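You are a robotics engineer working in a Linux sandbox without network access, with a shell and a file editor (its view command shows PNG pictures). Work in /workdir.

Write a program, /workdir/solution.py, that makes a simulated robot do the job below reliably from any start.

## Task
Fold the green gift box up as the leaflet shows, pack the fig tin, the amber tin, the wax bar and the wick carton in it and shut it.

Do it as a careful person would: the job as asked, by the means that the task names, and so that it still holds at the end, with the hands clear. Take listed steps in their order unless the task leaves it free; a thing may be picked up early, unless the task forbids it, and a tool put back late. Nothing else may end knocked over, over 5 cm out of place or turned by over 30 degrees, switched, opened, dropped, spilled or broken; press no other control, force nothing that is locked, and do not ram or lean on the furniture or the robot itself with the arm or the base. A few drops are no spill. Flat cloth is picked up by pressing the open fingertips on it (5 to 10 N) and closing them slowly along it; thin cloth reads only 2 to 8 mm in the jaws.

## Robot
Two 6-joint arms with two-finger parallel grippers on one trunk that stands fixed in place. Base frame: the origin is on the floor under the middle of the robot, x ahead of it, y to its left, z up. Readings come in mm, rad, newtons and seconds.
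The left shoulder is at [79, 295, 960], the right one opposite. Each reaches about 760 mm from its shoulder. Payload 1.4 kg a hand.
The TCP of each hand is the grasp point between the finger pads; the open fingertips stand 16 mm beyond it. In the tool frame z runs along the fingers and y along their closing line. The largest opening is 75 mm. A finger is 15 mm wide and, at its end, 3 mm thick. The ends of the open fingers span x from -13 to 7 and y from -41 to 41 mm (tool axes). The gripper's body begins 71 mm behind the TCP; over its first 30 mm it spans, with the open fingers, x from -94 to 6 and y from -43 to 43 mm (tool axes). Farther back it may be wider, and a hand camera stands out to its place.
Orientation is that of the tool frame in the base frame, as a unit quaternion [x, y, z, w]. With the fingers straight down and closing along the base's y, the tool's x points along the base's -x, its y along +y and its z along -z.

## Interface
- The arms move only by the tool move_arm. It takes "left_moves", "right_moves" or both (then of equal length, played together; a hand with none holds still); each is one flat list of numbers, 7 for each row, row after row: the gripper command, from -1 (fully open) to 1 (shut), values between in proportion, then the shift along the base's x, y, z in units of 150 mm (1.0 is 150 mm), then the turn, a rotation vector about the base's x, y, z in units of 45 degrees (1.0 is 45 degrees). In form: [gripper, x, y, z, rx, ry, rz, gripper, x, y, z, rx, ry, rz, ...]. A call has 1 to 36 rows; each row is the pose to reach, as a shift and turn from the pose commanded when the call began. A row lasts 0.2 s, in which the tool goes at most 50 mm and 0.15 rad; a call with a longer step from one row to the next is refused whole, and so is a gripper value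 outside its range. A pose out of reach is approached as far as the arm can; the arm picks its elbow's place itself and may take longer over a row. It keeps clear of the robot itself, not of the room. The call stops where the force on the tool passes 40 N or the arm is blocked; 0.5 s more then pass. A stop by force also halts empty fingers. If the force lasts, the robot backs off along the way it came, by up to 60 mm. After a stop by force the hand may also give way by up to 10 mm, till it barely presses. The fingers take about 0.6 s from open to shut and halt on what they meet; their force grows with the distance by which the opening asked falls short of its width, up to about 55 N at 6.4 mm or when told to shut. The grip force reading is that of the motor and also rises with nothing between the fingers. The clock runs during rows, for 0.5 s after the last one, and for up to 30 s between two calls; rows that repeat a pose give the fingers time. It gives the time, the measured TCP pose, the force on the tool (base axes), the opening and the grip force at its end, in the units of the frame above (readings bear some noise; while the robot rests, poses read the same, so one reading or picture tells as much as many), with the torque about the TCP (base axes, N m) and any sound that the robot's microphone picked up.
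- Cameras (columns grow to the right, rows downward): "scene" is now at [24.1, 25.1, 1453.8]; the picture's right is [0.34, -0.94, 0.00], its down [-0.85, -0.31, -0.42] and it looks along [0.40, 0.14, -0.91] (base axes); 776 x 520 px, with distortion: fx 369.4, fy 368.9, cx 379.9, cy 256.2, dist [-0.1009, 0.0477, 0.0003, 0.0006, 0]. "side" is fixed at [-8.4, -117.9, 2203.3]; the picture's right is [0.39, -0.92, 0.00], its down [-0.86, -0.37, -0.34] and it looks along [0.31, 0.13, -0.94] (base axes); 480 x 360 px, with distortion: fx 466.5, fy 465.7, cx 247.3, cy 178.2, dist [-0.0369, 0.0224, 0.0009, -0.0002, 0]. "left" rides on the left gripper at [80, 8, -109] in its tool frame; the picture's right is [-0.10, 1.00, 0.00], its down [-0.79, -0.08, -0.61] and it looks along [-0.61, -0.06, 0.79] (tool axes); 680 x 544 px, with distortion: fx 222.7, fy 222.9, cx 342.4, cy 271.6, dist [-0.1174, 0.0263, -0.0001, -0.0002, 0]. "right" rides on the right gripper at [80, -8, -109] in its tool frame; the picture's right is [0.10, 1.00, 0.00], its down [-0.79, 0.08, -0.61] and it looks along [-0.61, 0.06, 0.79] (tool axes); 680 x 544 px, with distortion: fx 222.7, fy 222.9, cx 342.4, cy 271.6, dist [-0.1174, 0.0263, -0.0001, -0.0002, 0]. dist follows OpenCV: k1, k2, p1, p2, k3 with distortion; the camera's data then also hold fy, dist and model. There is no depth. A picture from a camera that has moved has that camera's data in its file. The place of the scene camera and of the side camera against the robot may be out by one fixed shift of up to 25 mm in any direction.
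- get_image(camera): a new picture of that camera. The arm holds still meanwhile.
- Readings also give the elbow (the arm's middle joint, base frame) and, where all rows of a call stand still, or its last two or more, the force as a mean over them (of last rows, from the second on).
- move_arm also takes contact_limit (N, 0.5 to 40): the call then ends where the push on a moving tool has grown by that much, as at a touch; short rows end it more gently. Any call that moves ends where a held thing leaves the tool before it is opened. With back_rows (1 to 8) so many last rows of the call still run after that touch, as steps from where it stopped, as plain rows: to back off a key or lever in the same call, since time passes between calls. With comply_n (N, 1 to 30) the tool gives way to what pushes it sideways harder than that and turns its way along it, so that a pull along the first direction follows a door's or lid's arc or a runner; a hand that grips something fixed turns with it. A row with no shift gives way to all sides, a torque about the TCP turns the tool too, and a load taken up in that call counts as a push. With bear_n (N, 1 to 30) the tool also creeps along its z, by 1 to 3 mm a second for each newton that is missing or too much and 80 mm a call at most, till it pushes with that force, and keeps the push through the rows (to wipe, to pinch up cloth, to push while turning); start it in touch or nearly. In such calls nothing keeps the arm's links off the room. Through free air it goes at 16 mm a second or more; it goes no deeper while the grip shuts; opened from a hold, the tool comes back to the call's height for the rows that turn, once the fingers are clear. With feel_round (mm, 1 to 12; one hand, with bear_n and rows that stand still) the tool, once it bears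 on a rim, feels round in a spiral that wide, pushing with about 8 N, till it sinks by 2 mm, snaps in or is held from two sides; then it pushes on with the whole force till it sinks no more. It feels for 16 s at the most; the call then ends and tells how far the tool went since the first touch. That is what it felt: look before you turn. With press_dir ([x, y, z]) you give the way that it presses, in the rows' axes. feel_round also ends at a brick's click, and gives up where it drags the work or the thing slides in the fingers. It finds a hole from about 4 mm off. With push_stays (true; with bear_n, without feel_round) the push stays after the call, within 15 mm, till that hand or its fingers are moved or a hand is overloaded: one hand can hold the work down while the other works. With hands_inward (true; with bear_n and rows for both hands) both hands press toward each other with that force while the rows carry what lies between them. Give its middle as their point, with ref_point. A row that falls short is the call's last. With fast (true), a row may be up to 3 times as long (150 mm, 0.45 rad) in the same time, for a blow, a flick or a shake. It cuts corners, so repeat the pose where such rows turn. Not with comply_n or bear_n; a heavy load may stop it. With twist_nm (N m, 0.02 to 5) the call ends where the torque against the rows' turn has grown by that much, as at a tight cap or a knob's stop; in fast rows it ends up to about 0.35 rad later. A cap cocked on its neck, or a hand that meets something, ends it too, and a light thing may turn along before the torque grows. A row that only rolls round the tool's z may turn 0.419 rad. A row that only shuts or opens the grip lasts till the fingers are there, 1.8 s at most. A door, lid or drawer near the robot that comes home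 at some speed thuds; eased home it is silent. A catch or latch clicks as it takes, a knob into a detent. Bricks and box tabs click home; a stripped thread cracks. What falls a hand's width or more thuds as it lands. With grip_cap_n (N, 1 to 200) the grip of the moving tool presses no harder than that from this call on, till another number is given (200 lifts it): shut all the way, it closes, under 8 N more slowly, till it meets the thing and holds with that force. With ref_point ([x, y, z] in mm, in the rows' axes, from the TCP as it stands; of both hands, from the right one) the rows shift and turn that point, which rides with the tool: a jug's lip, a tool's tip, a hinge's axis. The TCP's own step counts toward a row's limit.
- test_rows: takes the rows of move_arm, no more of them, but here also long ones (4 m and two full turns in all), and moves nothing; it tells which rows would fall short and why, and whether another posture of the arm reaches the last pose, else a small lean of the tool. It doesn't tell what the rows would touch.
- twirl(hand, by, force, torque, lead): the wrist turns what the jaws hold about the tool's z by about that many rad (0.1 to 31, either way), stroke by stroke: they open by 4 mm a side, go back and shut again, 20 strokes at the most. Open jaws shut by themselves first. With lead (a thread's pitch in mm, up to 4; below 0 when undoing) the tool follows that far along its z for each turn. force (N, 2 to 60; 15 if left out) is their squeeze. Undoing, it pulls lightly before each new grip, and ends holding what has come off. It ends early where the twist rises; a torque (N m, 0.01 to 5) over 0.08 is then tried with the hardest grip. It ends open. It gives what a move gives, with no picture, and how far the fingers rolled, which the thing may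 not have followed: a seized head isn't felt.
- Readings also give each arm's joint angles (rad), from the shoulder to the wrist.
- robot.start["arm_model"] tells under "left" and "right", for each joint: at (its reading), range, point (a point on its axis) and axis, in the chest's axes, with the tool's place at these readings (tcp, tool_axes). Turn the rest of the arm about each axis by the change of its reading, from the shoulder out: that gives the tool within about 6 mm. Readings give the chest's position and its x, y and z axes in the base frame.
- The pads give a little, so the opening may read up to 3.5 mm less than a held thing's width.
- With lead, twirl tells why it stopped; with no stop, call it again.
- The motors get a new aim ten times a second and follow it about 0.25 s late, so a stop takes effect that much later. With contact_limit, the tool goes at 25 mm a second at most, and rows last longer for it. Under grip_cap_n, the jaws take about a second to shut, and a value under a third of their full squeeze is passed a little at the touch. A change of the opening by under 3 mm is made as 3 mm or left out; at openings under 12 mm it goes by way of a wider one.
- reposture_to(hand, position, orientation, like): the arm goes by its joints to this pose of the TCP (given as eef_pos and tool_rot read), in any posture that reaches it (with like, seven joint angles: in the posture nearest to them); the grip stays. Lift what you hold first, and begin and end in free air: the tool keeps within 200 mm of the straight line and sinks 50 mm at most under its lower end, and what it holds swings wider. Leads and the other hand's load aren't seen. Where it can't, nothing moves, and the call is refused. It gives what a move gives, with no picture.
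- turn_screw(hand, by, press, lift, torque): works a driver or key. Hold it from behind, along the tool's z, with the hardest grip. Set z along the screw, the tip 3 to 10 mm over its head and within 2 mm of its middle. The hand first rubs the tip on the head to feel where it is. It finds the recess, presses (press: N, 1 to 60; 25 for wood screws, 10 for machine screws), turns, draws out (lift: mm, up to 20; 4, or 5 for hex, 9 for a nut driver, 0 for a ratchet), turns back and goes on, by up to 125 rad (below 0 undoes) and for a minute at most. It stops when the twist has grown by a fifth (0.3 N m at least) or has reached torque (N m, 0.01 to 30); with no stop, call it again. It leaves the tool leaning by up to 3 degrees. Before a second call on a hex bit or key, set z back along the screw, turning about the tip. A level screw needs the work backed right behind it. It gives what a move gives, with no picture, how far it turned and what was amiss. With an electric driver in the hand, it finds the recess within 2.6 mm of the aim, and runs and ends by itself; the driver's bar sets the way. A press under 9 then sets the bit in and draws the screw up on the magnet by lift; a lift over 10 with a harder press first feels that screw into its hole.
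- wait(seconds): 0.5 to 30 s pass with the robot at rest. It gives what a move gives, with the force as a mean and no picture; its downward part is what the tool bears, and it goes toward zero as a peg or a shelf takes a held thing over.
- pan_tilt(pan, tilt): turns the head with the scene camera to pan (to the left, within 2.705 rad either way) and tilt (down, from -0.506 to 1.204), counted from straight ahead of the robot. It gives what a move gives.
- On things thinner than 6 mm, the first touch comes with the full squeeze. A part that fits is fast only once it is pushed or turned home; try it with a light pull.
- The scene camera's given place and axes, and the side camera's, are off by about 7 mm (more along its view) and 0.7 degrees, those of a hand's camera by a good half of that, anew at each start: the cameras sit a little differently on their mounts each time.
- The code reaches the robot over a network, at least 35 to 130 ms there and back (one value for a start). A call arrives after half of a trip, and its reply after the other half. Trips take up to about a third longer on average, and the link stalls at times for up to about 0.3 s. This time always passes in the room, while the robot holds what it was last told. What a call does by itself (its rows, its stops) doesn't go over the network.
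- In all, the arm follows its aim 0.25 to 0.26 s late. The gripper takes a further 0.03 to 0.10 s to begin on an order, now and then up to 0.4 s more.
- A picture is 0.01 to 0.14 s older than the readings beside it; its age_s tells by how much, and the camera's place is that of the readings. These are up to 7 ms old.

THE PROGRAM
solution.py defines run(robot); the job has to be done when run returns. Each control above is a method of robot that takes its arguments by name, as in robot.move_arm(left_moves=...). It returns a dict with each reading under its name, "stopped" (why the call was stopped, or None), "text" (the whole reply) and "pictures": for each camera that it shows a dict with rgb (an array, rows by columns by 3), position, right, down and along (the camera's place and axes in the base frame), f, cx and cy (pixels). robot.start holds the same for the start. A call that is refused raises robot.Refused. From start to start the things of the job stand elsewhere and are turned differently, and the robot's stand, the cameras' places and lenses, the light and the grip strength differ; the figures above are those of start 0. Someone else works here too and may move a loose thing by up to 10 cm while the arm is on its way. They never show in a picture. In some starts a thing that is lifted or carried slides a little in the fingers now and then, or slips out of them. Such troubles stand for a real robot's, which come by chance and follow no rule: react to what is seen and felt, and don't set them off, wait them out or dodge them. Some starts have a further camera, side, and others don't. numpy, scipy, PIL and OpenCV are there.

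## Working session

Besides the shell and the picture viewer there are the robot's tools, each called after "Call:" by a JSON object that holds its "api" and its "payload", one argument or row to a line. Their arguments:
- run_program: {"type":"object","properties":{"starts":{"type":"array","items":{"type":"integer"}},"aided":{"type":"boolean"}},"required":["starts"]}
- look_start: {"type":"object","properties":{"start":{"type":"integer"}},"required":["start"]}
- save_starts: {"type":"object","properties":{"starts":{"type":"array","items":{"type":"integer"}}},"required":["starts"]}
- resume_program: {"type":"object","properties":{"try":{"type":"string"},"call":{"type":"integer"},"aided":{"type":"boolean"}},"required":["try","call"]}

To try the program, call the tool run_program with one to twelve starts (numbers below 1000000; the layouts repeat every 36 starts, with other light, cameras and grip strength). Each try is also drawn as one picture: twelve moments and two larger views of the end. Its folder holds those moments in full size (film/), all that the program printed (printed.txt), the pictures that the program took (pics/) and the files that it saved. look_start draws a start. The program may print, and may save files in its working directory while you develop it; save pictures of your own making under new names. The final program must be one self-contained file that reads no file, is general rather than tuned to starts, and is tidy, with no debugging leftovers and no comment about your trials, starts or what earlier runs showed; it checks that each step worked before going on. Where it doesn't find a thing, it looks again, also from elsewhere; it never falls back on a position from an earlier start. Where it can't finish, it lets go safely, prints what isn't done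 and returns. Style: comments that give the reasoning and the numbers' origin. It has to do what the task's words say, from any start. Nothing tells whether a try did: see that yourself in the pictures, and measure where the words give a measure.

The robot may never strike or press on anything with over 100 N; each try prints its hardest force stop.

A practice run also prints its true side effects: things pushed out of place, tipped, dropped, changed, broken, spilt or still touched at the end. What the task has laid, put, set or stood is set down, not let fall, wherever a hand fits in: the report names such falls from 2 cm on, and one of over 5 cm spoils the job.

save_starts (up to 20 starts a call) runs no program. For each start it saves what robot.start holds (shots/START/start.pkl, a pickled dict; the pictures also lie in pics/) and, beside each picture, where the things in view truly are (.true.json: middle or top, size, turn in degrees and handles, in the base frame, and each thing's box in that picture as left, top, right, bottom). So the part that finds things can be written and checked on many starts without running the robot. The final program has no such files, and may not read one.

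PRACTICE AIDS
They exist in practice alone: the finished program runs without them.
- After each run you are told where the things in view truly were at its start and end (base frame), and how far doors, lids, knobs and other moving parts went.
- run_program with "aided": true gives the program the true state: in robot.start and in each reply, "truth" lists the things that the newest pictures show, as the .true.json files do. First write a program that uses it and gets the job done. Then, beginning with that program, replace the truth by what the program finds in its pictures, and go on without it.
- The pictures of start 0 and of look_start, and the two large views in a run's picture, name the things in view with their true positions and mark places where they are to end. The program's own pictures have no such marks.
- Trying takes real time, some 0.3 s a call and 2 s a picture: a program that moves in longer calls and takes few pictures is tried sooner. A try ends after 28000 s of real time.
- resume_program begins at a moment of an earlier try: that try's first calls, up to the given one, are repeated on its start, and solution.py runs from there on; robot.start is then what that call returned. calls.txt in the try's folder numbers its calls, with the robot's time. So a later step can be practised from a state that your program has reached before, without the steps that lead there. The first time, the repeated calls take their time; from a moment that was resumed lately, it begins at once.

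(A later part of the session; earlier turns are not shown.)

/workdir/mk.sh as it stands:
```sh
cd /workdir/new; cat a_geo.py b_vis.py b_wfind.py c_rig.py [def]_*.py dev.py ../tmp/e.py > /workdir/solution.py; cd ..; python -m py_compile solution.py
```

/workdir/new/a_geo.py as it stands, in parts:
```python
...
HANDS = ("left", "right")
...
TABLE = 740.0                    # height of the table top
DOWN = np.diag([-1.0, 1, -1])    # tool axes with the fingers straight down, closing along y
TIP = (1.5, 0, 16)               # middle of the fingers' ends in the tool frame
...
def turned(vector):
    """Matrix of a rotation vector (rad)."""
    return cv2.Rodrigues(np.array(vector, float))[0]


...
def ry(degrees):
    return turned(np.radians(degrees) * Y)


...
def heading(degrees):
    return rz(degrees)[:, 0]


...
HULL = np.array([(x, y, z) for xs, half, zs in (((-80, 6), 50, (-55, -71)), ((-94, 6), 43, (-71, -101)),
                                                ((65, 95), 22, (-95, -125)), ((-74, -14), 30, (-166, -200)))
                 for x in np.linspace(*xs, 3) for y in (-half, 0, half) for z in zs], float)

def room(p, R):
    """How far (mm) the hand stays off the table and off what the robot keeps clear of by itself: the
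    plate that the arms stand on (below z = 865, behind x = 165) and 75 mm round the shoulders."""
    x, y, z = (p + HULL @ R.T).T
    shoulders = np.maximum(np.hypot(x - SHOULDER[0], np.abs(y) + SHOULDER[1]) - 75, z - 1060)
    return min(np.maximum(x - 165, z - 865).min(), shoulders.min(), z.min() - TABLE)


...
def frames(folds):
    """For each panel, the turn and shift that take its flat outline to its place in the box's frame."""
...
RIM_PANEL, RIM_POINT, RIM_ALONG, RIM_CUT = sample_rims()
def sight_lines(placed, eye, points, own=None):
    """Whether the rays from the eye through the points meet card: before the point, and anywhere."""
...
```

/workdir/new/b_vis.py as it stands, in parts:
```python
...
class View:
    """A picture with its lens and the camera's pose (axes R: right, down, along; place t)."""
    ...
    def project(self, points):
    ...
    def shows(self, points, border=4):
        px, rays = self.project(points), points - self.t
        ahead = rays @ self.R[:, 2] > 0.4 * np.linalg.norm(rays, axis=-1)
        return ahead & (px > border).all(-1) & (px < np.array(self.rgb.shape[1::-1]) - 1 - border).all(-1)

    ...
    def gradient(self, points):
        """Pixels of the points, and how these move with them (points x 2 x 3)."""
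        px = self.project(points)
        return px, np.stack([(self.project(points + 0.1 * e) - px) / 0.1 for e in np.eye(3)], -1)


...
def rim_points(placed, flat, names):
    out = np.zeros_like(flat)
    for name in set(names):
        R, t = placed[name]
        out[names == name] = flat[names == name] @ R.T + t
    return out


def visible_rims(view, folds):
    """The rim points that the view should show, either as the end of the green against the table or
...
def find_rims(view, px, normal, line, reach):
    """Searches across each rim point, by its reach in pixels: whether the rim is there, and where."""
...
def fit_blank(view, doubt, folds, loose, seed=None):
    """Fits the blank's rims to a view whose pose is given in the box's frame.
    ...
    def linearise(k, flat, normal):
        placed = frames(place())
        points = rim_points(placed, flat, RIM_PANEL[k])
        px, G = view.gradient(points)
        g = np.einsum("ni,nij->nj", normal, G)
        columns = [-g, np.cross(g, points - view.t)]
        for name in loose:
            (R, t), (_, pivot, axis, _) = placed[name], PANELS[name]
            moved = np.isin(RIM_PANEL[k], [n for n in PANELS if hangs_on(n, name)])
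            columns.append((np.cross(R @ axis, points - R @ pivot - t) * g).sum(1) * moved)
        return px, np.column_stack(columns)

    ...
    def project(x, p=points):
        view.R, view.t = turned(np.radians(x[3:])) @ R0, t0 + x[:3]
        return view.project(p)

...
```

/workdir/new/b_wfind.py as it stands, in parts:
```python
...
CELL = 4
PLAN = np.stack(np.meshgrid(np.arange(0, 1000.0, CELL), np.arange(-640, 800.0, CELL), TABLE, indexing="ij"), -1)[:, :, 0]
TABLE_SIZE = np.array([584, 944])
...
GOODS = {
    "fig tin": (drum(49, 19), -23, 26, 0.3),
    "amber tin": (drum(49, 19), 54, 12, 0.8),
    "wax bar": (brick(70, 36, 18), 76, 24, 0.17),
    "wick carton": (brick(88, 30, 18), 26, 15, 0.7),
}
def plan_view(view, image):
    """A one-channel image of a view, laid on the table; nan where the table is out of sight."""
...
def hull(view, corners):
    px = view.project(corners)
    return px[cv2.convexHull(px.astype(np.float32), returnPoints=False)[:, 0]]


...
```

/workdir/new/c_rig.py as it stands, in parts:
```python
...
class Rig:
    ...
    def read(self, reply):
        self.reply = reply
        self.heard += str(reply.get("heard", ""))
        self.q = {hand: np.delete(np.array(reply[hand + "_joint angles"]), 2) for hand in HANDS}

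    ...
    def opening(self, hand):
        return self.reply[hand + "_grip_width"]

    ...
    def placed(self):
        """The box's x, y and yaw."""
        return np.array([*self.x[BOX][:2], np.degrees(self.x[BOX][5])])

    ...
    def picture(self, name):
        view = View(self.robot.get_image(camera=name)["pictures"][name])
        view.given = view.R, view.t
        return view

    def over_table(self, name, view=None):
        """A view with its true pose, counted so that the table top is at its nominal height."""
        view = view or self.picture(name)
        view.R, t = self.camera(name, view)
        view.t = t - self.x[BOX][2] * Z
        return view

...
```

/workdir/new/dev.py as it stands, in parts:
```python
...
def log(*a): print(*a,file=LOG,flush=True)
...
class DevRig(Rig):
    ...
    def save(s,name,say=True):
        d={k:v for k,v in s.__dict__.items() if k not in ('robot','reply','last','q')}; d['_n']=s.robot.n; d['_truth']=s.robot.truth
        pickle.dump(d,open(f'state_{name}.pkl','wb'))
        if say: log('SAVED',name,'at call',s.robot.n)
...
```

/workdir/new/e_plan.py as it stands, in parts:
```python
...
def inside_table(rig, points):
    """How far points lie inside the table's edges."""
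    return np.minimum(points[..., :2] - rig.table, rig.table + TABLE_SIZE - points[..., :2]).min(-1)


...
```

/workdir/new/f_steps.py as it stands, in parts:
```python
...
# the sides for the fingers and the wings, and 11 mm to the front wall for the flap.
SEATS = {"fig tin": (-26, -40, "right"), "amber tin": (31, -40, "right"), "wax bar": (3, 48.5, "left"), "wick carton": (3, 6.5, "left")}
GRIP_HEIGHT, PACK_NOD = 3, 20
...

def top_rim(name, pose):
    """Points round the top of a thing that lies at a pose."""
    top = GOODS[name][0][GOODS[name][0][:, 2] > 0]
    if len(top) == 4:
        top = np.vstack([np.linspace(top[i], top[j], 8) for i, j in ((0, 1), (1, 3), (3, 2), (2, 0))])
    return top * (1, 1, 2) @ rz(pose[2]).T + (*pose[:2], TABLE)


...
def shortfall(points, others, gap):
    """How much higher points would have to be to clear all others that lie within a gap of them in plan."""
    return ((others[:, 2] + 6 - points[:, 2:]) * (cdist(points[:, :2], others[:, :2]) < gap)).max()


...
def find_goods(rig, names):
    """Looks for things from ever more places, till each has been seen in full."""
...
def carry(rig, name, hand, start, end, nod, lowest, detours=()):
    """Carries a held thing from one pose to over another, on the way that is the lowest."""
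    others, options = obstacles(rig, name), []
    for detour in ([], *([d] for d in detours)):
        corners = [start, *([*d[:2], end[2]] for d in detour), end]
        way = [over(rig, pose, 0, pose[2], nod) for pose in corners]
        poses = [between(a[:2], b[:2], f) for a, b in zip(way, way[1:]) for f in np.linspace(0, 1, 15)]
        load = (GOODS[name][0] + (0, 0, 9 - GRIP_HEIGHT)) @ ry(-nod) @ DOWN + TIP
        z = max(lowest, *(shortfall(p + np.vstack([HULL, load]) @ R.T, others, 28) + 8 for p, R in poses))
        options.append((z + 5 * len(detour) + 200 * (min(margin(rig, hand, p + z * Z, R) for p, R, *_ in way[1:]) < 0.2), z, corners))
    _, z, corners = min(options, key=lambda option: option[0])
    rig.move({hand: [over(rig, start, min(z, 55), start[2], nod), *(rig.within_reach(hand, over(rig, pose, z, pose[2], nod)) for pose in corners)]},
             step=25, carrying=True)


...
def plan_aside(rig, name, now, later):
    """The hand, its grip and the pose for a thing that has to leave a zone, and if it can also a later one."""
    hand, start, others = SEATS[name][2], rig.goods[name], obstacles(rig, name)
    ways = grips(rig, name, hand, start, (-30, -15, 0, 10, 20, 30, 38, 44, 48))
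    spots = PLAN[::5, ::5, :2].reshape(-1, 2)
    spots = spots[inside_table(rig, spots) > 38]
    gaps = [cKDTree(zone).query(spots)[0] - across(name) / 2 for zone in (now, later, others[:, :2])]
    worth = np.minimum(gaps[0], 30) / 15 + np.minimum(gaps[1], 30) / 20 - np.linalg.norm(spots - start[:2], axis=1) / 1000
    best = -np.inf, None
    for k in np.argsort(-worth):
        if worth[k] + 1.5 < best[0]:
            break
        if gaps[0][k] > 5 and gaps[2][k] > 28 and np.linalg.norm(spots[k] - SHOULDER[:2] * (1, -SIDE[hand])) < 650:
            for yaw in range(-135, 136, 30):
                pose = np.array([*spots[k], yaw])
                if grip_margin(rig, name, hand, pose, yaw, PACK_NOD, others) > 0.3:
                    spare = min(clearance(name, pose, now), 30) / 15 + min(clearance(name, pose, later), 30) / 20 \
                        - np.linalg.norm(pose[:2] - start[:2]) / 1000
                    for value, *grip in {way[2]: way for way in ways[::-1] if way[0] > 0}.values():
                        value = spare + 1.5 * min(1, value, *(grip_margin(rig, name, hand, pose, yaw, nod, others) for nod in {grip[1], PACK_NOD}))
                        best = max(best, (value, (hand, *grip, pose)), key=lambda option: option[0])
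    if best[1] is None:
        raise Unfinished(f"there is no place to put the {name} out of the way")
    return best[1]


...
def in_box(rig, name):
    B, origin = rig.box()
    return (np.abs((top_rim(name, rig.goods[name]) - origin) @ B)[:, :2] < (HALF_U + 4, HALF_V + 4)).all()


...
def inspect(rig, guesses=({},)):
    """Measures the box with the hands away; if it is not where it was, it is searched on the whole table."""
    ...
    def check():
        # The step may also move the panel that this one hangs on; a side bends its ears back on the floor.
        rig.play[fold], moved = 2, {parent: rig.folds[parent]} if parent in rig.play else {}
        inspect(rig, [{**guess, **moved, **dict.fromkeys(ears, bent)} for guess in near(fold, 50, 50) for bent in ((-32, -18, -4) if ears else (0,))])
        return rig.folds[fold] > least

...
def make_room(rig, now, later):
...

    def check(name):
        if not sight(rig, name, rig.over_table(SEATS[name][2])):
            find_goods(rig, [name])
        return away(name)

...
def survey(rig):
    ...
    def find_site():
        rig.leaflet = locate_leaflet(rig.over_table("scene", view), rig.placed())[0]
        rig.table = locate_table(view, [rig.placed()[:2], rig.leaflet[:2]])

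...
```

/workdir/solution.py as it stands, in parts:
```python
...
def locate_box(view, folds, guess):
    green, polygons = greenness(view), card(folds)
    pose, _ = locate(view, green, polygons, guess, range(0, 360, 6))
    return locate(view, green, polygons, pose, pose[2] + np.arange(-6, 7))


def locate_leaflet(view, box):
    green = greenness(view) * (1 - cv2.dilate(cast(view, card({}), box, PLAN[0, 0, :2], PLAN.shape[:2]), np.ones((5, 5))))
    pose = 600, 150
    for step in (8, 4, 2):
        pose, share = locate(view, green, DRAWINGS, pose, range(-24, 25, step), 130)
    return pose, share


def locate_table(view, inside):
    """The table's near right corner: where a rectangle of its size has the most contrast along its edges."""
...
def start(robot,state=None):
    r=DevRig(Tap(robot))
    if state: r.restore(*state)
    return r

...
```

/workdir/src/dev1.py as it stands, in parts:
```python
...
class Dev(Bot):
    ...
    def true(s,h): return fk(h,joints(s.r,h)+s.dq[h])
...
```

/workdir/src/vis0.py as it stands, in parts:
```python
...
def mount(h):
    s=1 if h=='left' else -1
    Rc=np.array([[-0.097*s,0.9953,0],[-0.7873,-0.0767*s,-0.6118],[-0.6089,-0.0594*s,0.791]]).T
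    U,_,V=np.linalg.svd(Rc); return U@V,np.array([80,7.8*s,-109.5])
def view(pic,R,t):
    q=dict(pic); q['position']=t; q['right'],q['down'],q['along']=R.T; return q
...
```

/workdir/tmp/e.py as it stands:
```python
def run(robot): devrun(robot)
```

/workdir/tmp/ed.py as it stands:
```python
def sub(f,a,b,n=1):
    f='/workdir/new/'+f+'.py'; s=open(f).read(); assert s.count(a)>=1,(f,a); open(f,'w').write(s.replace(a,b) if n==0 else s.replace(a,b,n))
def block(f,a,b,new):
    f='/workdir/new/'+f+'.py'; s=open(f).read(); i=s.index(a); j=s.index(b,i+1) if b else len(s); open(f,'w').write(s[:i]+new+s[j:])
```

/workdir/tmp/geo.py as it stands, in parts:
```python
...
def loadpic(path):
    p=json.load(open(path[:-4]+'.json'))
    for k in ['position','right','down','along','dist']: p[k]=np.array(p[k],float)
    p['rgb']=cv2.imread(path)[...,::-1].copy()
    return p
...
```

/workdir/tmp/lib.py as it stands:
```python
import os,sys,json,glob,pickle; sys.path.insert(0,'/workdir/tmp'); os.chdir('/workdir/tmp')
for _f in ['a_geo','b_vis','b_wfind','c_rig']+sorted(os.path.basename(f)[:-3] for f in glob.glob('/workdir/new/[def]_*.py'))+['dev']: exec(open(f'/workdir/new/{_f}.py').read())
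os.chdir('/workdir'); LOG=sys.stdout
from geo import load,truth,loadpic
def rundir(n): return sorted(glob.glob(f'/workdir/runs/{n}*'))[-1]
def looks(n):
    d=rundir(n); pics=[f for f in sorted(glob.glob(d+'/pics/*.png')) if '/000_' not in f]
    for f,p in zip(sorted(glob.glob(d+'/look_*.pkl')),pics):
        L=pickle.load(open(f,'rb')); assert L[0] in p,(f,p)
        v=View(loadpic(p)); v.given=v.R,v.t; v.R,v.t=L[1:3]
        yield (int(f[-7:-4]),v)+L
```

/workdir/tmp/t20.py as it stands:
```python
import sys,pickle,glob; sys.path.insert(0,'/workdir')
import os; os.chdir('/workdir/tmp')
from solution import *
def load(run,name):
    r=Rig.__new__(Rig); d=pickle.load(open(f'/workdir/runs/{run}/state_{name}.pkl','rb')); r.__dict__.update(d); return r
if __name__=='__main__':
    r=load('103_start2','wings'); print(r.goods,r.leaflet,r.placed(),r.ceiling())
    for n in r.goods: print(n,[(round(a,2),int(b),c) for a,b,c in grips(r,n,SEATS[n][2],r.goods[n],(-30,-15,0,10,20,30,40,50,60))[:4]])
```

View /workdir/tmp/a.png

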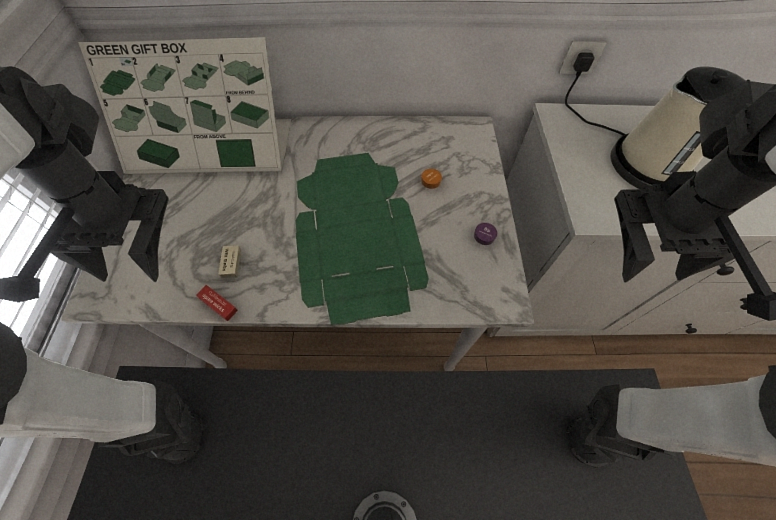

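```bash
cd /workdir && sed -n '/^class View/,/^def [a-z]/p' new/b_vis.py | head -30; cat > tmp/t22.py <<'E'
import sys,pickle,glob,json,os; sys.path.insert(0,'/workdir'); os.chdir('/workdir/tmp')
from solution import *
from PIL import Image
def truth(s):
    for f in glob.glob(f'/workdir/shots/{s%36}/pics/*.true.json'):
        d=json.load(open(f)); d=d['things'] if isinstance(d,dict) else d
        for t in d:
            if t['name']=='kettle switch': return np.array(t['centre'][:2])+(-285,395)
            if 'second blind' in t['name'] and 'slat' in t['name']: return np.array(t['centre'][:2])+(65,-1068)
def sets():
    out=[]
    for s in range(36):
        st=pickle.load(open(f'/workdir/shots/{s}/start.pkl','rb')); out.append((f's{s}',View(st['pictures']['scene']),truth(s)))
    for f in sorted(glob.glob('/workdir/runs/*/pics/004_scene.png')):
        run=f.split('/')[3]
        if int(run[:3])<85 or not os.path.exists(f'/workdir/runs/{run}/state_survey.pkl'): continue
        j=json.load(open(f[:-3]+'json')); p=dict(st['pictures']['scene']); p.update({k:v for k,v in j.items()}); p['rgb']=np.array(Image.open(f).convert('RGB'))
        out.append((run,View(p),truth(int(run.split('start')[1]))))
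    return out
if __name__=='__main__':
    R=[]
    for n,v,t in sets():
        pose=locate_box(v,{},(400,0))[0]; l=locate_leaflet(v,pose)[0]; c=locate_table(v,[pose[:2],l[:2]]); R.append((n,v,t,pose,l))
        print(n,c-t if t is not None else c,l[:2]-t if t is not None else '?',end='; ')
    pickle.dump(R,open('tables.pkl','wb'))
E
cd tmp; python t22.py
```

```text
class View:
    """A picture with its lens and the camera's pose (axes R: right, down, along; place t)."""

    def __init__(self, picture):
        self.focal = np.array([picture["f"], picture["fy"]])
        self.centre = np.array([picture["cx"], picture["cy"]])
        self.dist = np.array(picture["dist"], float)
        self.R = np.array([picture["right"], picture["down"], picture["along"]], float).T
        self.t = np.array(picture["position"], float)
        # The bright greys (table top, walls) give the colour cast, which is taken out.
        rgb = picture["rgb"].astype(np.float32)
        some = rgb[::4, ::4].reshape(-1, 3)
        level = some.mean(1) + 1
        grey = (level > np.percentile(level, 60)) & (some.max(1) < 245) & (np.ptp(some, axis=1) < 0.3 * level)
        cast = np.median(some[grey] / level[grey, None], axis=0) if grey.sum() > 50 else np.ones(3, np.float32)
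        self.rgb = cv2.GaussianBlur(rgb / cast, (0, 0), 0.7)
        self.light = np.percentile(level, 80)

    def project(self, points):
        c = (points - self.t) @ self.R
        x, y = (c[..., i] / np.maximum(c[..., 2], 1e-3) for i in (0, 1))
        k1, k2, p1, p2, k3 = self.dist
        r2 = np.minimum(x * x + y * y, 9)
        s = 1 + r2 * (k1 + r2 * (k2 + r2 * k3))
        return self.centre + self.focal * np.stack([x * s + 2 * p1 * x * y + p2 * (r2 + 2 * x * x),
                                                    y * s + 2 * p2 * x * y + p1 * (r2 + 2 * y * y)], -1)

    def rays(self, px):
        (fx, fy), (cx, cy) = self.focal, self.centre
        flat = cv2.undistortPoints(px[:, None], np.array([[fx, 0, cx], [0, fy, cy], [0, 0, 1]]), self.dist)[:, 0]
s0 [-8 18] [364 546]; s1 [-3 37] [357 577]; s2 [264 -620] ?; s3 [3 1] [395 545]; s4 [220 -408] ?; s5 [212 -364] ?; s6 [220 -352] ?; s7 [216 -356] ?; s8 [35 29] [383 565]; s9 [208 -372] ?; s10 [19 -20] [83 564]; s11 [200 -312] ?; s12 [216 -376] ?; s13 [184 -380] ?; s14 [284 -436] ?; s15 [172 -348] ?; s16 [136 -356] ?; s17 [200 -324] ?; s18 [244 -340] ?; s19 [216 -640] ?; s20 [168 -412] ?; s21 [172 -344] ?; s22 [216 -392] ?; s23 [188 -316] ?; s24 [412 -252] ?; s25 [-21 11] [295 579]; s26 [360 -440] ?; s27 [240 -288] ?; s28 [164 -640] ?; s29 [320 -456] ?; s30 [160 -340] ?; s31 [220 -432] ?; s32 [196 -284] ?; s33 [156 -268] ?; s34 [168 -448] ?; s35 [288 -604] ?; 085_start0 [-4 22] [372 554]; 085_start13 [184 -380] ?; 085_start5 [188 -364] ?; 086_start0 [-4 22] [372 554]; 086_start13 [184 -380] ?; 087_start0 [-4 22] [372 554]; 087_start13 [184 -380] ?; 088_start0 [-4 22] [372 554]; 088_start13 [184 -380] ?; 103_start0 [-4 22] [372 554]; 103_start1 [-7 37] [353 573]; 103_start2 [268 -464] ?; 103_start3 [-1 33] [399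 541]; 103_start4 [216 -404] ?; 103_start5 [188 -364] ?; 109_start0 [-4 22] [372 554]; 109_start1 [-7 37] [353 573]; 109_start10 [19 -20] [439 552]; 109_start2 [268 -464] ?; 109_start6 [220 -352] ?; 109_start7 [212 -356] ?; 109_start8 [39 29] [383 565]; 109_start9 [204 -372] ?; 
```

```bash
cd /workdir && cat > tmp/t23.py <<'E'
from t22 import *
R=pickle.load(open('tables.pkl','rb')); ims=[]
for n,v,t,pose,l in R[:36]+R[-12:]:
    c=locate_table(v,[pose[:2],l[:2],l[:2]+340*heading(l[2]+90)[:2]])
    print(n,l[:2]-c,end='; ')
    im=np.clip(v.rgb*min(2.5,170/v.light),0,255).astype(np.uint8).copy()
    q=np.array([(0,0),(1,0),(1,1),(0,1),(0,0)])*TABLE_SIZE+c; q=np.vstack([np.linspace(a,b,12) for a,b in zip(q,q[1:])])
    for p in v.project(np.c_[q,0*q[:,0]+TABLE]): cv2.circle(im,tuple(int(x) for x in np.clip(p,-99,2000)),3,(255,0,0),-1)
    im=cv2.resize(im[:400],None,fx=.33,fy=.33,interpolation=cv2.INTER_AREA); cv2.putText(im,n,(2,12),0,.4,(255,255,0)); ims.append(cv2.resize(im,(256,132)))
Image.fromarray(np.vstack([np.hstack(ims[i:i+6]) for i in range(0,48,6)])).save('a.png')
E
cd tmp; python t23.py
```

```text
s0 [372 528]; s1 [360 540]; s2 [156 24]; s3 [392 544]; s4 [380 572]; s5 [300 584]; s6 [396 568]; s7 [396 552]; s8 [348 536]; s9 [324 552]; s10 [64 584]; s11 [280 548]; s12 [400 560]; s13 [372 560]; s14 [772 1108]; s15 [396 532]; s16 [316 552]; s17 [380 548]; s18 [292 556]; s19 [408 544]; s20 [384 560]; s21 [252 536]; s22 [376 564]; s23 [360 532]; s24 [908 1212]; s25 [316 568]; s26 [916 1116]; s27 [388 508]; s28 [400 320]; s29 [580 616]; s30 [416 544]; s31 [320 556]; s32 [348 548]; s33 [376 552]; s34 [252 540]; s35 [212 120]; 103_start2 [384 572]; 103_start3 [400 508]; 103_start4 [380 572]; 103_start5 [328 568]; 109_start0 [376 532]; 109_start1 [360 536]; 109_start10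 [420 572]; 109_start2 [384 572]; 109_start6 [392 564]; 109_start7 [384 556]; 109_start8 [344 536]; 109_start9 [332 556]; 
```

View /workdir/tmp/a.png

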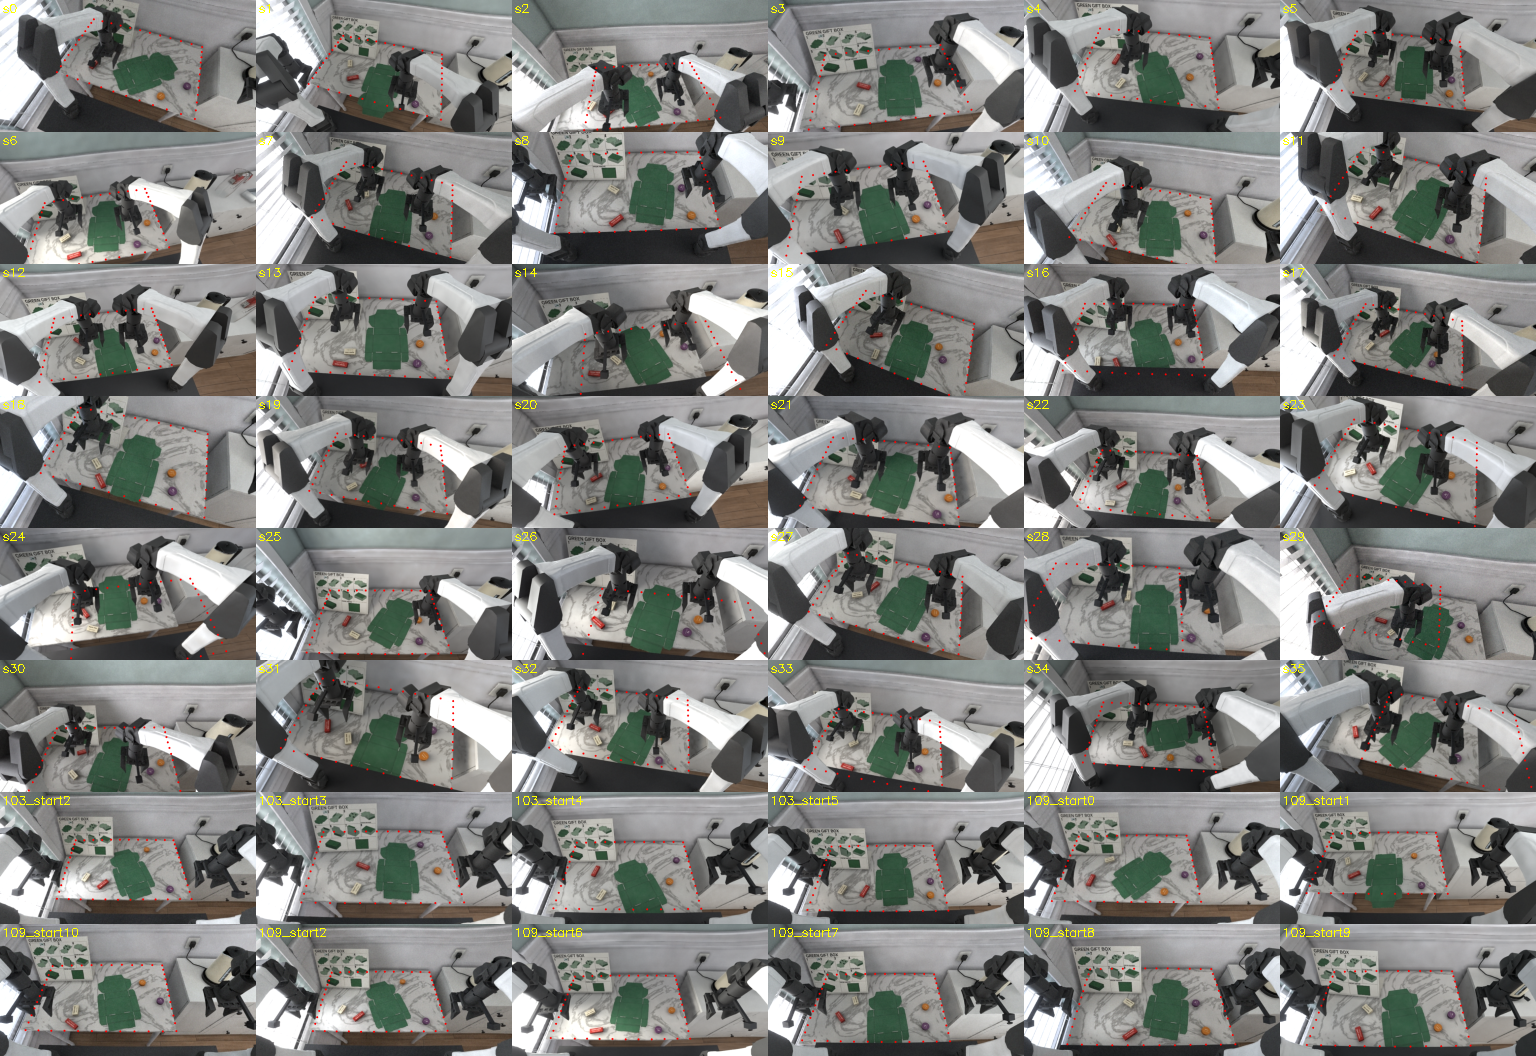

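```bash
cd /workdir && cat > tmp/t24.py <<'E'
from t22 import *
from t20 import load
R=pickle.load(open('tables.pkl','rb'))
for n,v,t,pose,l in R[-14:]:
    r=load(n,'survey'); v.given=v.R,v.t; r.over_table('scene',v); l=r.leaflet
    level = plan_view(v, np.log(v.rgb.mean(-1) + 5)); m, k = TABLE_SIZE // CELL
    c=locate_table(v,[pose[:2],l[:2],l[:2]+340*heading(l[2]+90)[:2]]); i,j=((c-PLAN[0,0,:2])/CELL).astype(int)
    rise=np.nan_to_num(np.roll(level,-1,1)-np.roll(level,1,1)).clip(-.15,.15)
    print(n,l[:2]-c,c,'R',100*rise[i:i+m,j-10:j+11].mean(0),'L',100*rise[i:i+m,j+k-3:j+k+4].mean(0))
E
cd tmp; python t24.py
```

```text
103_start0 [392 560] [272 -344] R [-2 -2 -1 1 1 1 1 0 -0 7 11 12 7 -1 -2 -1 1 1 1 1 1] L [-1 -0 3 3 2 3 2]
103_start1 [376 568] [340 -312] R [0 0 0 0 -0 -1 -1 1 5 11 12 8 1 -2 -2 -1 0 1 2 2 2] L [0 -0 -1 -2 -3 -3 -1]
103_start2 [380 572] [272 -452] R [-3 -4 -4 -4 -3 -2 -2 -2 9 14 15 13 -1 -2 -1 0 1 2 2 2 1] L [-1 -2 -2 -2 -2 -3 -3]
103_start3 [400 528] [276 -512] R [2 3 2 2 2 2 2 1 2 8 12 11 5 -1 -2 -2 -0 1 1 2 2] L [0 -0 -0 -0 -1 -2 -3]
103_start4 [384 564] [200 -404] R [-0 0 -0 -0 -1 -1 -1 -0 5 12 11 8 -2 -2 -2 -0 1 1 2 2 1] L [-0 -1 -1 -1 -0 -1 0]
103_start5 [324 560] [184 -360] R [-0 -1 -0 -0 -0 0 0 1 3 7 11 8 2 -2 -2 -2 -1 0 0 1 2] L [2 2 2 0 0 0 1]
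109_start0 [392 556] [272 -340] R [-2 -1 0 1 1 1 -0 -1 7 11 12 7 -1 -2 -1 1 1 1 1 1 -0] L [1 4 3 2 3 2 0]
109_start1 [384 568] [340 -316] R [-0 0 0 0 -0 -1 -1 -0 4 9 12 10 4 -2 -2 -2 -0 1 1 2 2] L [0 0 -0 -1 -3 -3 -2]
109_start10 [400 576] [276 -284] R [-1 -1 -1 -0 0 1 1 1 5 7 8 7 6 4 1 0 0 1 1 -0 -1] L [-0 -1 -2 -2 -1 -0 -1]
109_start2 [380 572] [272 -452] R [-4 -4 -4 -4 -3 -2 -2 -2 10 14 14 12 -1 -2 -1 0 1 1 2 2 1] L [-1 -2 -2 -2 -2 -3 -3]
109_start6 [404 564] [236 -364] R [0 1 0 -0 -1 -1 -1 -1 1 9 12 11 6 -1 -2 -2 0 1 2 3 2] L [-2 -3 -1 1 3 3 3]
109_start7 [400 560] [196 -368] R [-2 -1 -1 -0 -1 -1 -1 2 6 9 10 5 1 -2 -2 -1 0 0 1 2 2] L [-1 3 3 2 1 -1 -2]
109_start8 [360 552] [196 -508] R [-1 2 4 4 -1 -5 -3 2 5 9 13 12 4 0 0 0 1 1 1 2 1] L [-0 -0 -0 -1 -2 -2 -2]
109_start9 [328 568] [188 -388] R [-1 -1 -0 -0 -1 -1 -1 -0 4 6 8 8 6 4 1 -0 1 1 1 1 1] L [-0 -1 -1 -1 1 4 6]
```

```bash
cd /workdir && python - <<'E'
import sys; sys.path.insert(0,'tmp')
from ed import *
sub('f_steps','''        rig.table = locate_table(view, [rig.placed()[:2], rig.leaflet[:2]])''','''        # The leaflet stands on the table, if not with the whole of its foot.
        rig.table = locate_table(view, [rig.placed()[:2], rig.leaflet[:2], rig.leaflet[:2] + 330 * heading(rig.leaflet[2] + 90)[:2]])''')
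sub('f_steps','''    spots = spots[inside_table(rig, spots) > 38]''','''    spots = spots[inside_table(rig, spots) > 40]''')
E
for s in 6 8 0 9; do awk '/TRY pack the fig/{p=1} p' runs/109_start$s/log.txt | grep -E "look" | cut -c1-120 | head -9; echo; done; cat tmp/v.py
```

```text
   look 312 r  139/192 [2 -0 -1] box [332 39] -87 off [10 -8 -2] -1.7  
   look 324 r  154/206 [-1 2 -0] box [331 39] -87 off [11 -8 -1] -1.7  
   look 337 l RAISED 155/262 [0 0 0] box [331 39] -87 off [11 -7 -1] -1.7  
   look 353 l RAISED 171/274 [0 0 0] box [331 39] -87 off [11 -7 -1] -1.7  
   look 369 l RAISED 164/263 [0 0 0] box [331 39] -87 off [11 -7 -1] -1.7  
   look 385 l RAISED 164/264 [0 0 0] box [331 39] -87 off [11 -7 -1] -1.7  
   look 401 l  168/257 [-0 2 -0] box [330 39] -87 off [10 -7 -1] -2.0  
   look 413 l RAISED 143/263 [0 0 0] box [330 39] -87 off [10 -7 -1] -2.0  
   look 428 l RAISED 164/268 [0 0 0] box [330 39] -87 off [10 -7 -1] -2.0  

   look 346 r RAISED 120/196 [0 0 0] box [362 17] -89 off [5 -4 -1] -1.8  
   look 362 r RAISED 111/178 [0 0 0] box [362 17] -89 off [5 -4 -1] -1.8  
   look 378 r  115/182 [3 3 -2] box [357 18] -88 off [0 -3 -1] -1.4  
   look 390 r  132/201 [-2 -0 0] box [357 17] -88 off [0 -4 -1] -1.4  
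   look 403 l  159/223 [-1 -2 -0] box [358 16] -89 off [1 -5 -1] -1.5 f=49(54) OFF
   look 415 l  169/217 [0 0 -0] box [358 16] -89 off [1 -5 -1] -1.5 f=49(54) OFF
   look 422 s  369/431  box [359 16] -89 off [2 -5 -1] -1.8  
   look 424 l  168/220 [1 0 1] box [359 17] -89 off [2 -4 -1] -1.9  
   look 428 r  371/425 [-3 3 1] box [359 14] -89 off [2 -7 -2] -1.0  

   look 316 r  98/149 [2 2 -1] box [320 62] -80 off [-3 8 -1] 1.1  
   look 336 r  135/159 [-1 2 0] box [319 62] -80 off [-3 8 -1] 0.9  
   look 360 l  152/185 [-4 1 -0] box [319 60] -81 off [-3 6 -1] 0.5  
   look 372 l  115/156 [0 -1 -1] box [319 60] -81 off [-3 6 -1] 1.5  
   look 379 s  382/420  box [319 60] -81 off [-3 6 -1] 0.9  
   look 381 l  163/218 [1 -1 0] box [320 61] -81 off [-2 7 -1] 0.8  
   look 385 r  370/446 [-2 4 2] box [320 59] -81 off [-2 4 -1] 0.6  
   look 392 l  224/264 [-0 2 1] box [319 59] -81 off [-3 4 -1] 0.9 l=8(9) bw=83(82) 
   look 399 l  150/170 [-0 1 -0] box [319 58] -81 off [-3 3 -1] 0.8 l=61(59) bw=89(91) f=60(55) OFF

   look 398 r  120/188 [1 2 -1] box [361 18] -88 off [-4 12 -0] 2.0  
   look 421 r  145/194 [-1 0 -0] box [361 17] -88 off [-4 11 0] 2.1  
   look 434 l  157/185 [-1 1 -0] box [361 17] -88 off [-4 11 0] 2.0  
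   look 457 l  162/202 [1 0 -0] box [361 17] -88 off [-4 11 0] 2.0  
   look 464 s  396/423  box [360 17] -88 off [-5 11 0] 1.6  
   look 466 l  182/224 [1 1 0] box [360 18] -88 off [-5 12 0] 1.6  
   look 470 r  382/414 [-4 4 2] box [359 15] -89 off [-6 12 0] 1.4  
   look 477 l  257/273 [-0 2 1] box [359 14] -89 off [-6 11 -0] 1.3 bw=84(82) l=7(10) 
   look 484 l  177/198 [-1 0 -0] box [358 14] -89 off [-7 10 -0] 2.5 bw=90(90) l=61(61) f=61(54) OFF

# v.py run n... : draws looks (prior=cyan not shown; fit=magenta)
exec(open('/workdir/tmp/lib.py').read())
ims=[]; d=rundir(sys.argv[1]); pics=[f for f in sorted(glob.glob(d+'/pics/*.png')) if '/000_' not in f]
def look(n):
    L=pickle.load(open(d+'/look_%03d.pkl'%n,'rb')); calls=[l for l in open(d+'/calls.txt') if 'get_image' in l]
    k=[int(l.split()[0].rstrip(':')) for l in calls]; k=k[len(k)-len(pics):]; v=View(loadpic(pics[k.index(L[1])])); v.given=v.R,v.t; v.R,v.t=L[2:4]; return v,L
if __name__=='__main__':
  for n in map(int,sys.argv[2:]):
    v,L=look(n)
    if L[7]: v.R,v.t=turned(L[7][0][3:])@v.R,v.t+L[7][0][:3]
    im=draw(v,L[7][1] if L[7] else L[5]); ims.append(cv2.resize(im[::-1,::-1] if L[0]!='scene' else im[:,48:728],(680,544)))
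  cv2.imwrite('tmp/a.png',np.hstack(ims)[...,::-1])
```

```bash
cd /workdir && sed -n '/^def sight_lines/,/^def fit_blank/p' new/b_vis.py; cat > tmp/w.py <<'E'
# w.py run n run n ... : draws the rim points of looks: green fits, red misses
exec(open('/workdir/tmp/lib.py').read())
def look(run,n):
    d=rundir(run); pics=[f for f in sorted(glob.glob(d+'/pics/*.png')) if '/000_' not in f]
    L=pickle.load(open(d+'/look_%03d.pkl'%n,'rb')); calls=[l for l in open(d+'/calls.txt') if 'get_image' in l]
    k=[int(l.split()[0].rstrip(':')) for l in calls]; k=k[len(k)-len(pics):]; v=View(loadpic(pics[k.index(L[1])])); v.given=v.R,v.t; v.R,v.t=L[2:4]
    if L[7]: v.R,v.t=turned(L[7][0][3:])@v.R,v.t+L[7][0][:3]
    return v,L
if __name__=='__main__':
  ims=[]
  for run,n in zip(sys.argv[1::2],map(int,sys.argv[2::2])):
    v,L=look(run,n); folds=L[7][1] if L[7] else L[5]
    k,flat,normal,line=visible_rims(v,folds); px=v.project(rim_points(frames(folds),flat,RIM_PANEL[k]))
    found,off=find_rims(v,px,normal,line,np.full(len(k),2.6)); ok=found&(abs(off)<1.2)
    im=np.clip(v.rgb*min(2.5,170/v.light),0,255).astype(np.uint8).copy()
    for p,o in zip(px,ok): cv2.circle(im,tuple(int(x) for x in p),1,(0,255,255) if o else (255,0,0),-1)
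    ims.append(cv2.resize(im[::-1,::-1] if L[0]!='scene' else im[:,48:728],(680,544)))
  cv2.imwrite('tmp/a.png',np.hstack(ims)[...,::-1])
E
python tmp/w.py 109_start6 413 109_start8 346
```

```text
(no output)
```

View /workdir/tmp/a.png

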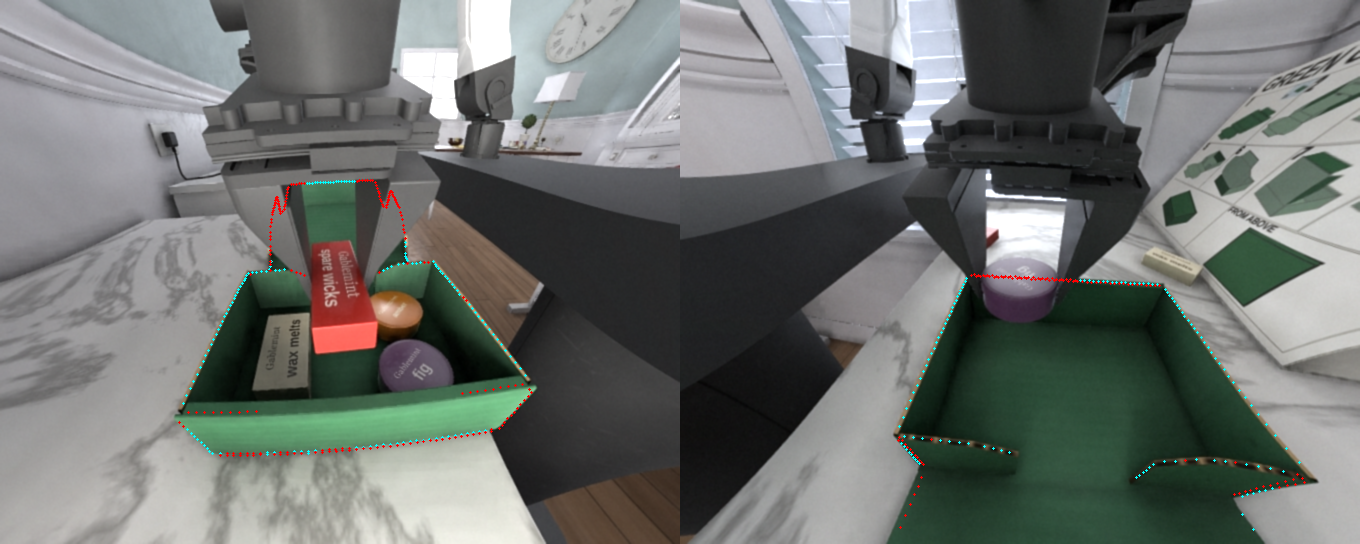

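```bash
cd /workdir && grep -n "def visible_rims" -A26 new/*.py | cut -d- -f3- | cut -c1-170; grep -n "def shows" -A6 new/b_vis.py
```

```text
new/b_vis.py:69:def visible_rims(view, folds):
    """The rim points that the view should show, either as the end of the green against the table or
    as the thin brown line of the cut card: their numbers, flat places, normals in the picture, kinds."""
    placed = frames(folds)
    points = rim_points(placed, RIM_POINT, RIM_PANEL)
    along, outward, face = (rim_points(placed, RIM_POINT + d, RIM_PANEL) - points
                            for d in (RIM_ALONG, np.cross(RIM_ALONG, Z), Z))
    _, G = view.gradient(points)
    normal = np.einsum("nij,nj->ni", G, along)[:, ::-1] * [1, -1]
    normal /= np.linalg.norm(normal, axis=1, keepdims=True) + 1e-9
    g = np.einsum("ni,nij->nj", normal, G)
    scale = (g * outward).sum(1)
    normal *= np.sign(scale)[:, None]
    scale, to_eye = np.abs(scale), view.t - points
    clear = view.shows(points) & ~sight_lines(placed, view.t, points, RIM_PANEL)[0]
    step = clear & (scale > 0.15 * np.linalg.norm(g, axis=1))
    for px in (1.5, 3.5):
        step &= ~sight_lines(placed, view.t, points + outward * (px / np.maximum(scale, 0.05))[:, None])[1]
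    width = CARD * np.abs((g * face).sum(1)) * RIM_CUT * ((to_eye * outward).sum(1) > 0)
    line = clear & (width > 0.5) & (points[:, 2] > 12) & (~step | (width > 1.5))
    k = np.flatnonzero(step | line)
    flat = RIM_POINT + np.outer(np.sign((to_eye * face).sum(1)) * ~line * CARD / 2, Z)
    return k, flat[k], normal[k], line[k]


def find_rims(view, px, normal, line, reach):
    """Searches across each rim point, by its reach in pixels: whether the rim is there, and where."""
36:    def shows(self, points, border=4):
37-        px, rays = self.project(points), points - self.t
38-        ahead = rays @ self.R[:, 2] > 0.4 * np.linalg.norm(rays, axis=-1)
39-        return ahead & (px > border).all(-1) & (px < np.array(self.rgb.shape[1::-1]) - 1 - border).all(-1)
40-
41-    def colours(self, px):
42-        px = px.astype(np.float32)
```

```bash
cd /workdir && python - <<'E'
import sys; sys.path.insert(0,'tmp')
from ed import *
sub('b_vis','''        self.light = np.percentile(level, 80)
''','''        self.light = np.percentile(level, 80)
        self.covered = np.zeros(rgb.shape[:2], np.uint8)

    def cover(self, corners):
        """Notes the part of the picture that a solid in front of the camera takes up."""
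        cv2.fillConvexPoly(self.covered, hull(self, corners).astype(np.int32), 1)
''')
sub('b_vis','''    _, G = view.gradient(points)
    normal = np.einsum("nij,nj->ni", G, along)''','''    px, G = view.gradient(points)
    column, row = np.clip(px, 0, np.array(view.covered.shape[::-1]) - 1).astype(int).T
    normal = np.einsum("nij,nj->ni", G, along)''')
sub('b_vis','clear = view.shows(points) & ~sight','clear = view.shows(points) & (view.covered[row, column] == 0) & ~sight')
sub('b_vis','''    for px in (1.5, 3.5):
        step &= ~sight_lines(placed, view.t, points + outward * (px / np''','''    for beyond in (1.5, 3.5):
        step &= ~sight_lines(placed, view.t, points + outward * (beyond / np''')
sub('a_geo','''

def room(p, R):''','''# Corners of a finger, counted from its pad, and of the racks that the fingers run on.
FINGER = np.array([(x, y, z) for z, xs, thick in ((17, (-4, 7), 4), (-13, (-26, 7), 10), (-55, (-55, 7), 28)) for x in xs for y in (-1, thick)], float)
RACKS = HULL[:18]


def room(p, R):''')
sub('c_rig','''        view.given = view.R, view.t
        return view''','''        view.given = view.R, view.t
        if name in HANDS:
            view.R, view.t = self.mount[name]
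            for solid in (RACKS, *((FINGER + self.opening(name) / 2 * Y) * (1, side, 1) for side in (-1, 1))):
                view.cover(solid)
            if self.load and self.load[1] == name:
                view.cover(in_hand(self.load[0], self.load[3], 1.15))
        return view''')
sub('f_steps','''        load = (GOODS[name][0] + (0, 0, 9 - GRIP_HEIGHT)) @ ry(-nod) @ DOWN + TIP
        z = max(lowest, *(shortfall(p + np.vstack([HULL, load]) @ R.T''','''        z = max(lowest, *(shortfall(p + np.vstack([HULL, in_hand(name, nod)]) @ R.T''')
sub('f_steps','''def top_rim(name, pose):''','''def in_hand(name, nod, scale=1.0):
    """The corners of a held thing in the tool frame."""
    return (scale * GOODS[name][0] + (0, 0, 9 - GRIP_HEIGHT)) @ ry(-nod) @ DOWN + TIP


def top_rim(name, pose):''')
sub('f_steps','''    def check(name):
        if not in_box(rig, name):
            find_goods(rig, [name])''','''    def check(name):
        if not in_box(rig, name):
            inspect(rig)
            find_goods(rig, [name])''')
E
sh mk.sh; cat tmp/lib.py | head -20; cat > tmp/t25.py <<'E'
exec(open('/workdir/tmp/w.py').read().split("if __name__")[0])
ims=[]
for run,n,good,w in (('109_start6',413,'wick carton',29),('109_start8',346,'fig tin',48)):
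    v,L=look(run,n); st=pickle.load(open(rundir(run)+'/state_survey.pkl','rb')); pose=v.R,v.t
    v.R,v.t=st['mount'][L[0]]
    for solid in (RACKS, *((FINGER + w / 2 * Y) * (1, side, 1) for side in (-1, 1)),in_hand(good,20,1.15)): v.cover(solid)
    v.R,v.t=pose; f=fit_blank(v,np.diag(np.repeat([2,.01],3)**2),L[5],{}); print(f.fits.sum(),len(f.fits))
    im=np.clip(v.rgb*min(2.5,170/v.light)+v.covered[...,None]*np.array([70,0,0]),0,255).astype(np.uint8); ims.append(im[::-1,::-1][60:400,120:560])
cv2.imwrite('tmp/a.png',np.hstack(ims)[...,::-1])
E
python tmp/t25.py
```

```text
import os,sys,json,glob,pickle; sys.path.insert(0,'/workdir/tmp'); os.chdir('/workdir/tmp')
for _f in ['a_geo','b_vis','b_wfind','c_rig']+sorted(os.path.basename(f)[:-3] for f in glob.glob('/workdir/new/[def]_*.py'))+['dev']: exec(open(f'/workdir/new/{_f}.py').read())
os.chdir('/workdir'); LOG=sys.stdout
from geo import load,truth,loadpic
def rundir(n): return sorted(glob.glob(f'/workdir/runs/{n}*'))[-1]
def looks(n):
    d=rundir(n); pics=[f for f in sorted(glob.glob(d+'/pics/*.png')) if '/000_' not in f]
    for f,p in zip(sorted(glob.glob(d+'/look_*.pkl')),pics):
        L=pickle.load(open(f,'rb')); assert L[0] in p,(f,p)
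        v=View(loadpic(p)); v.given=v.R,v.t; v.R,v.t=L[1:3]
        yield (int(f[-7:-4]),v)+L
117 184
96 139
```

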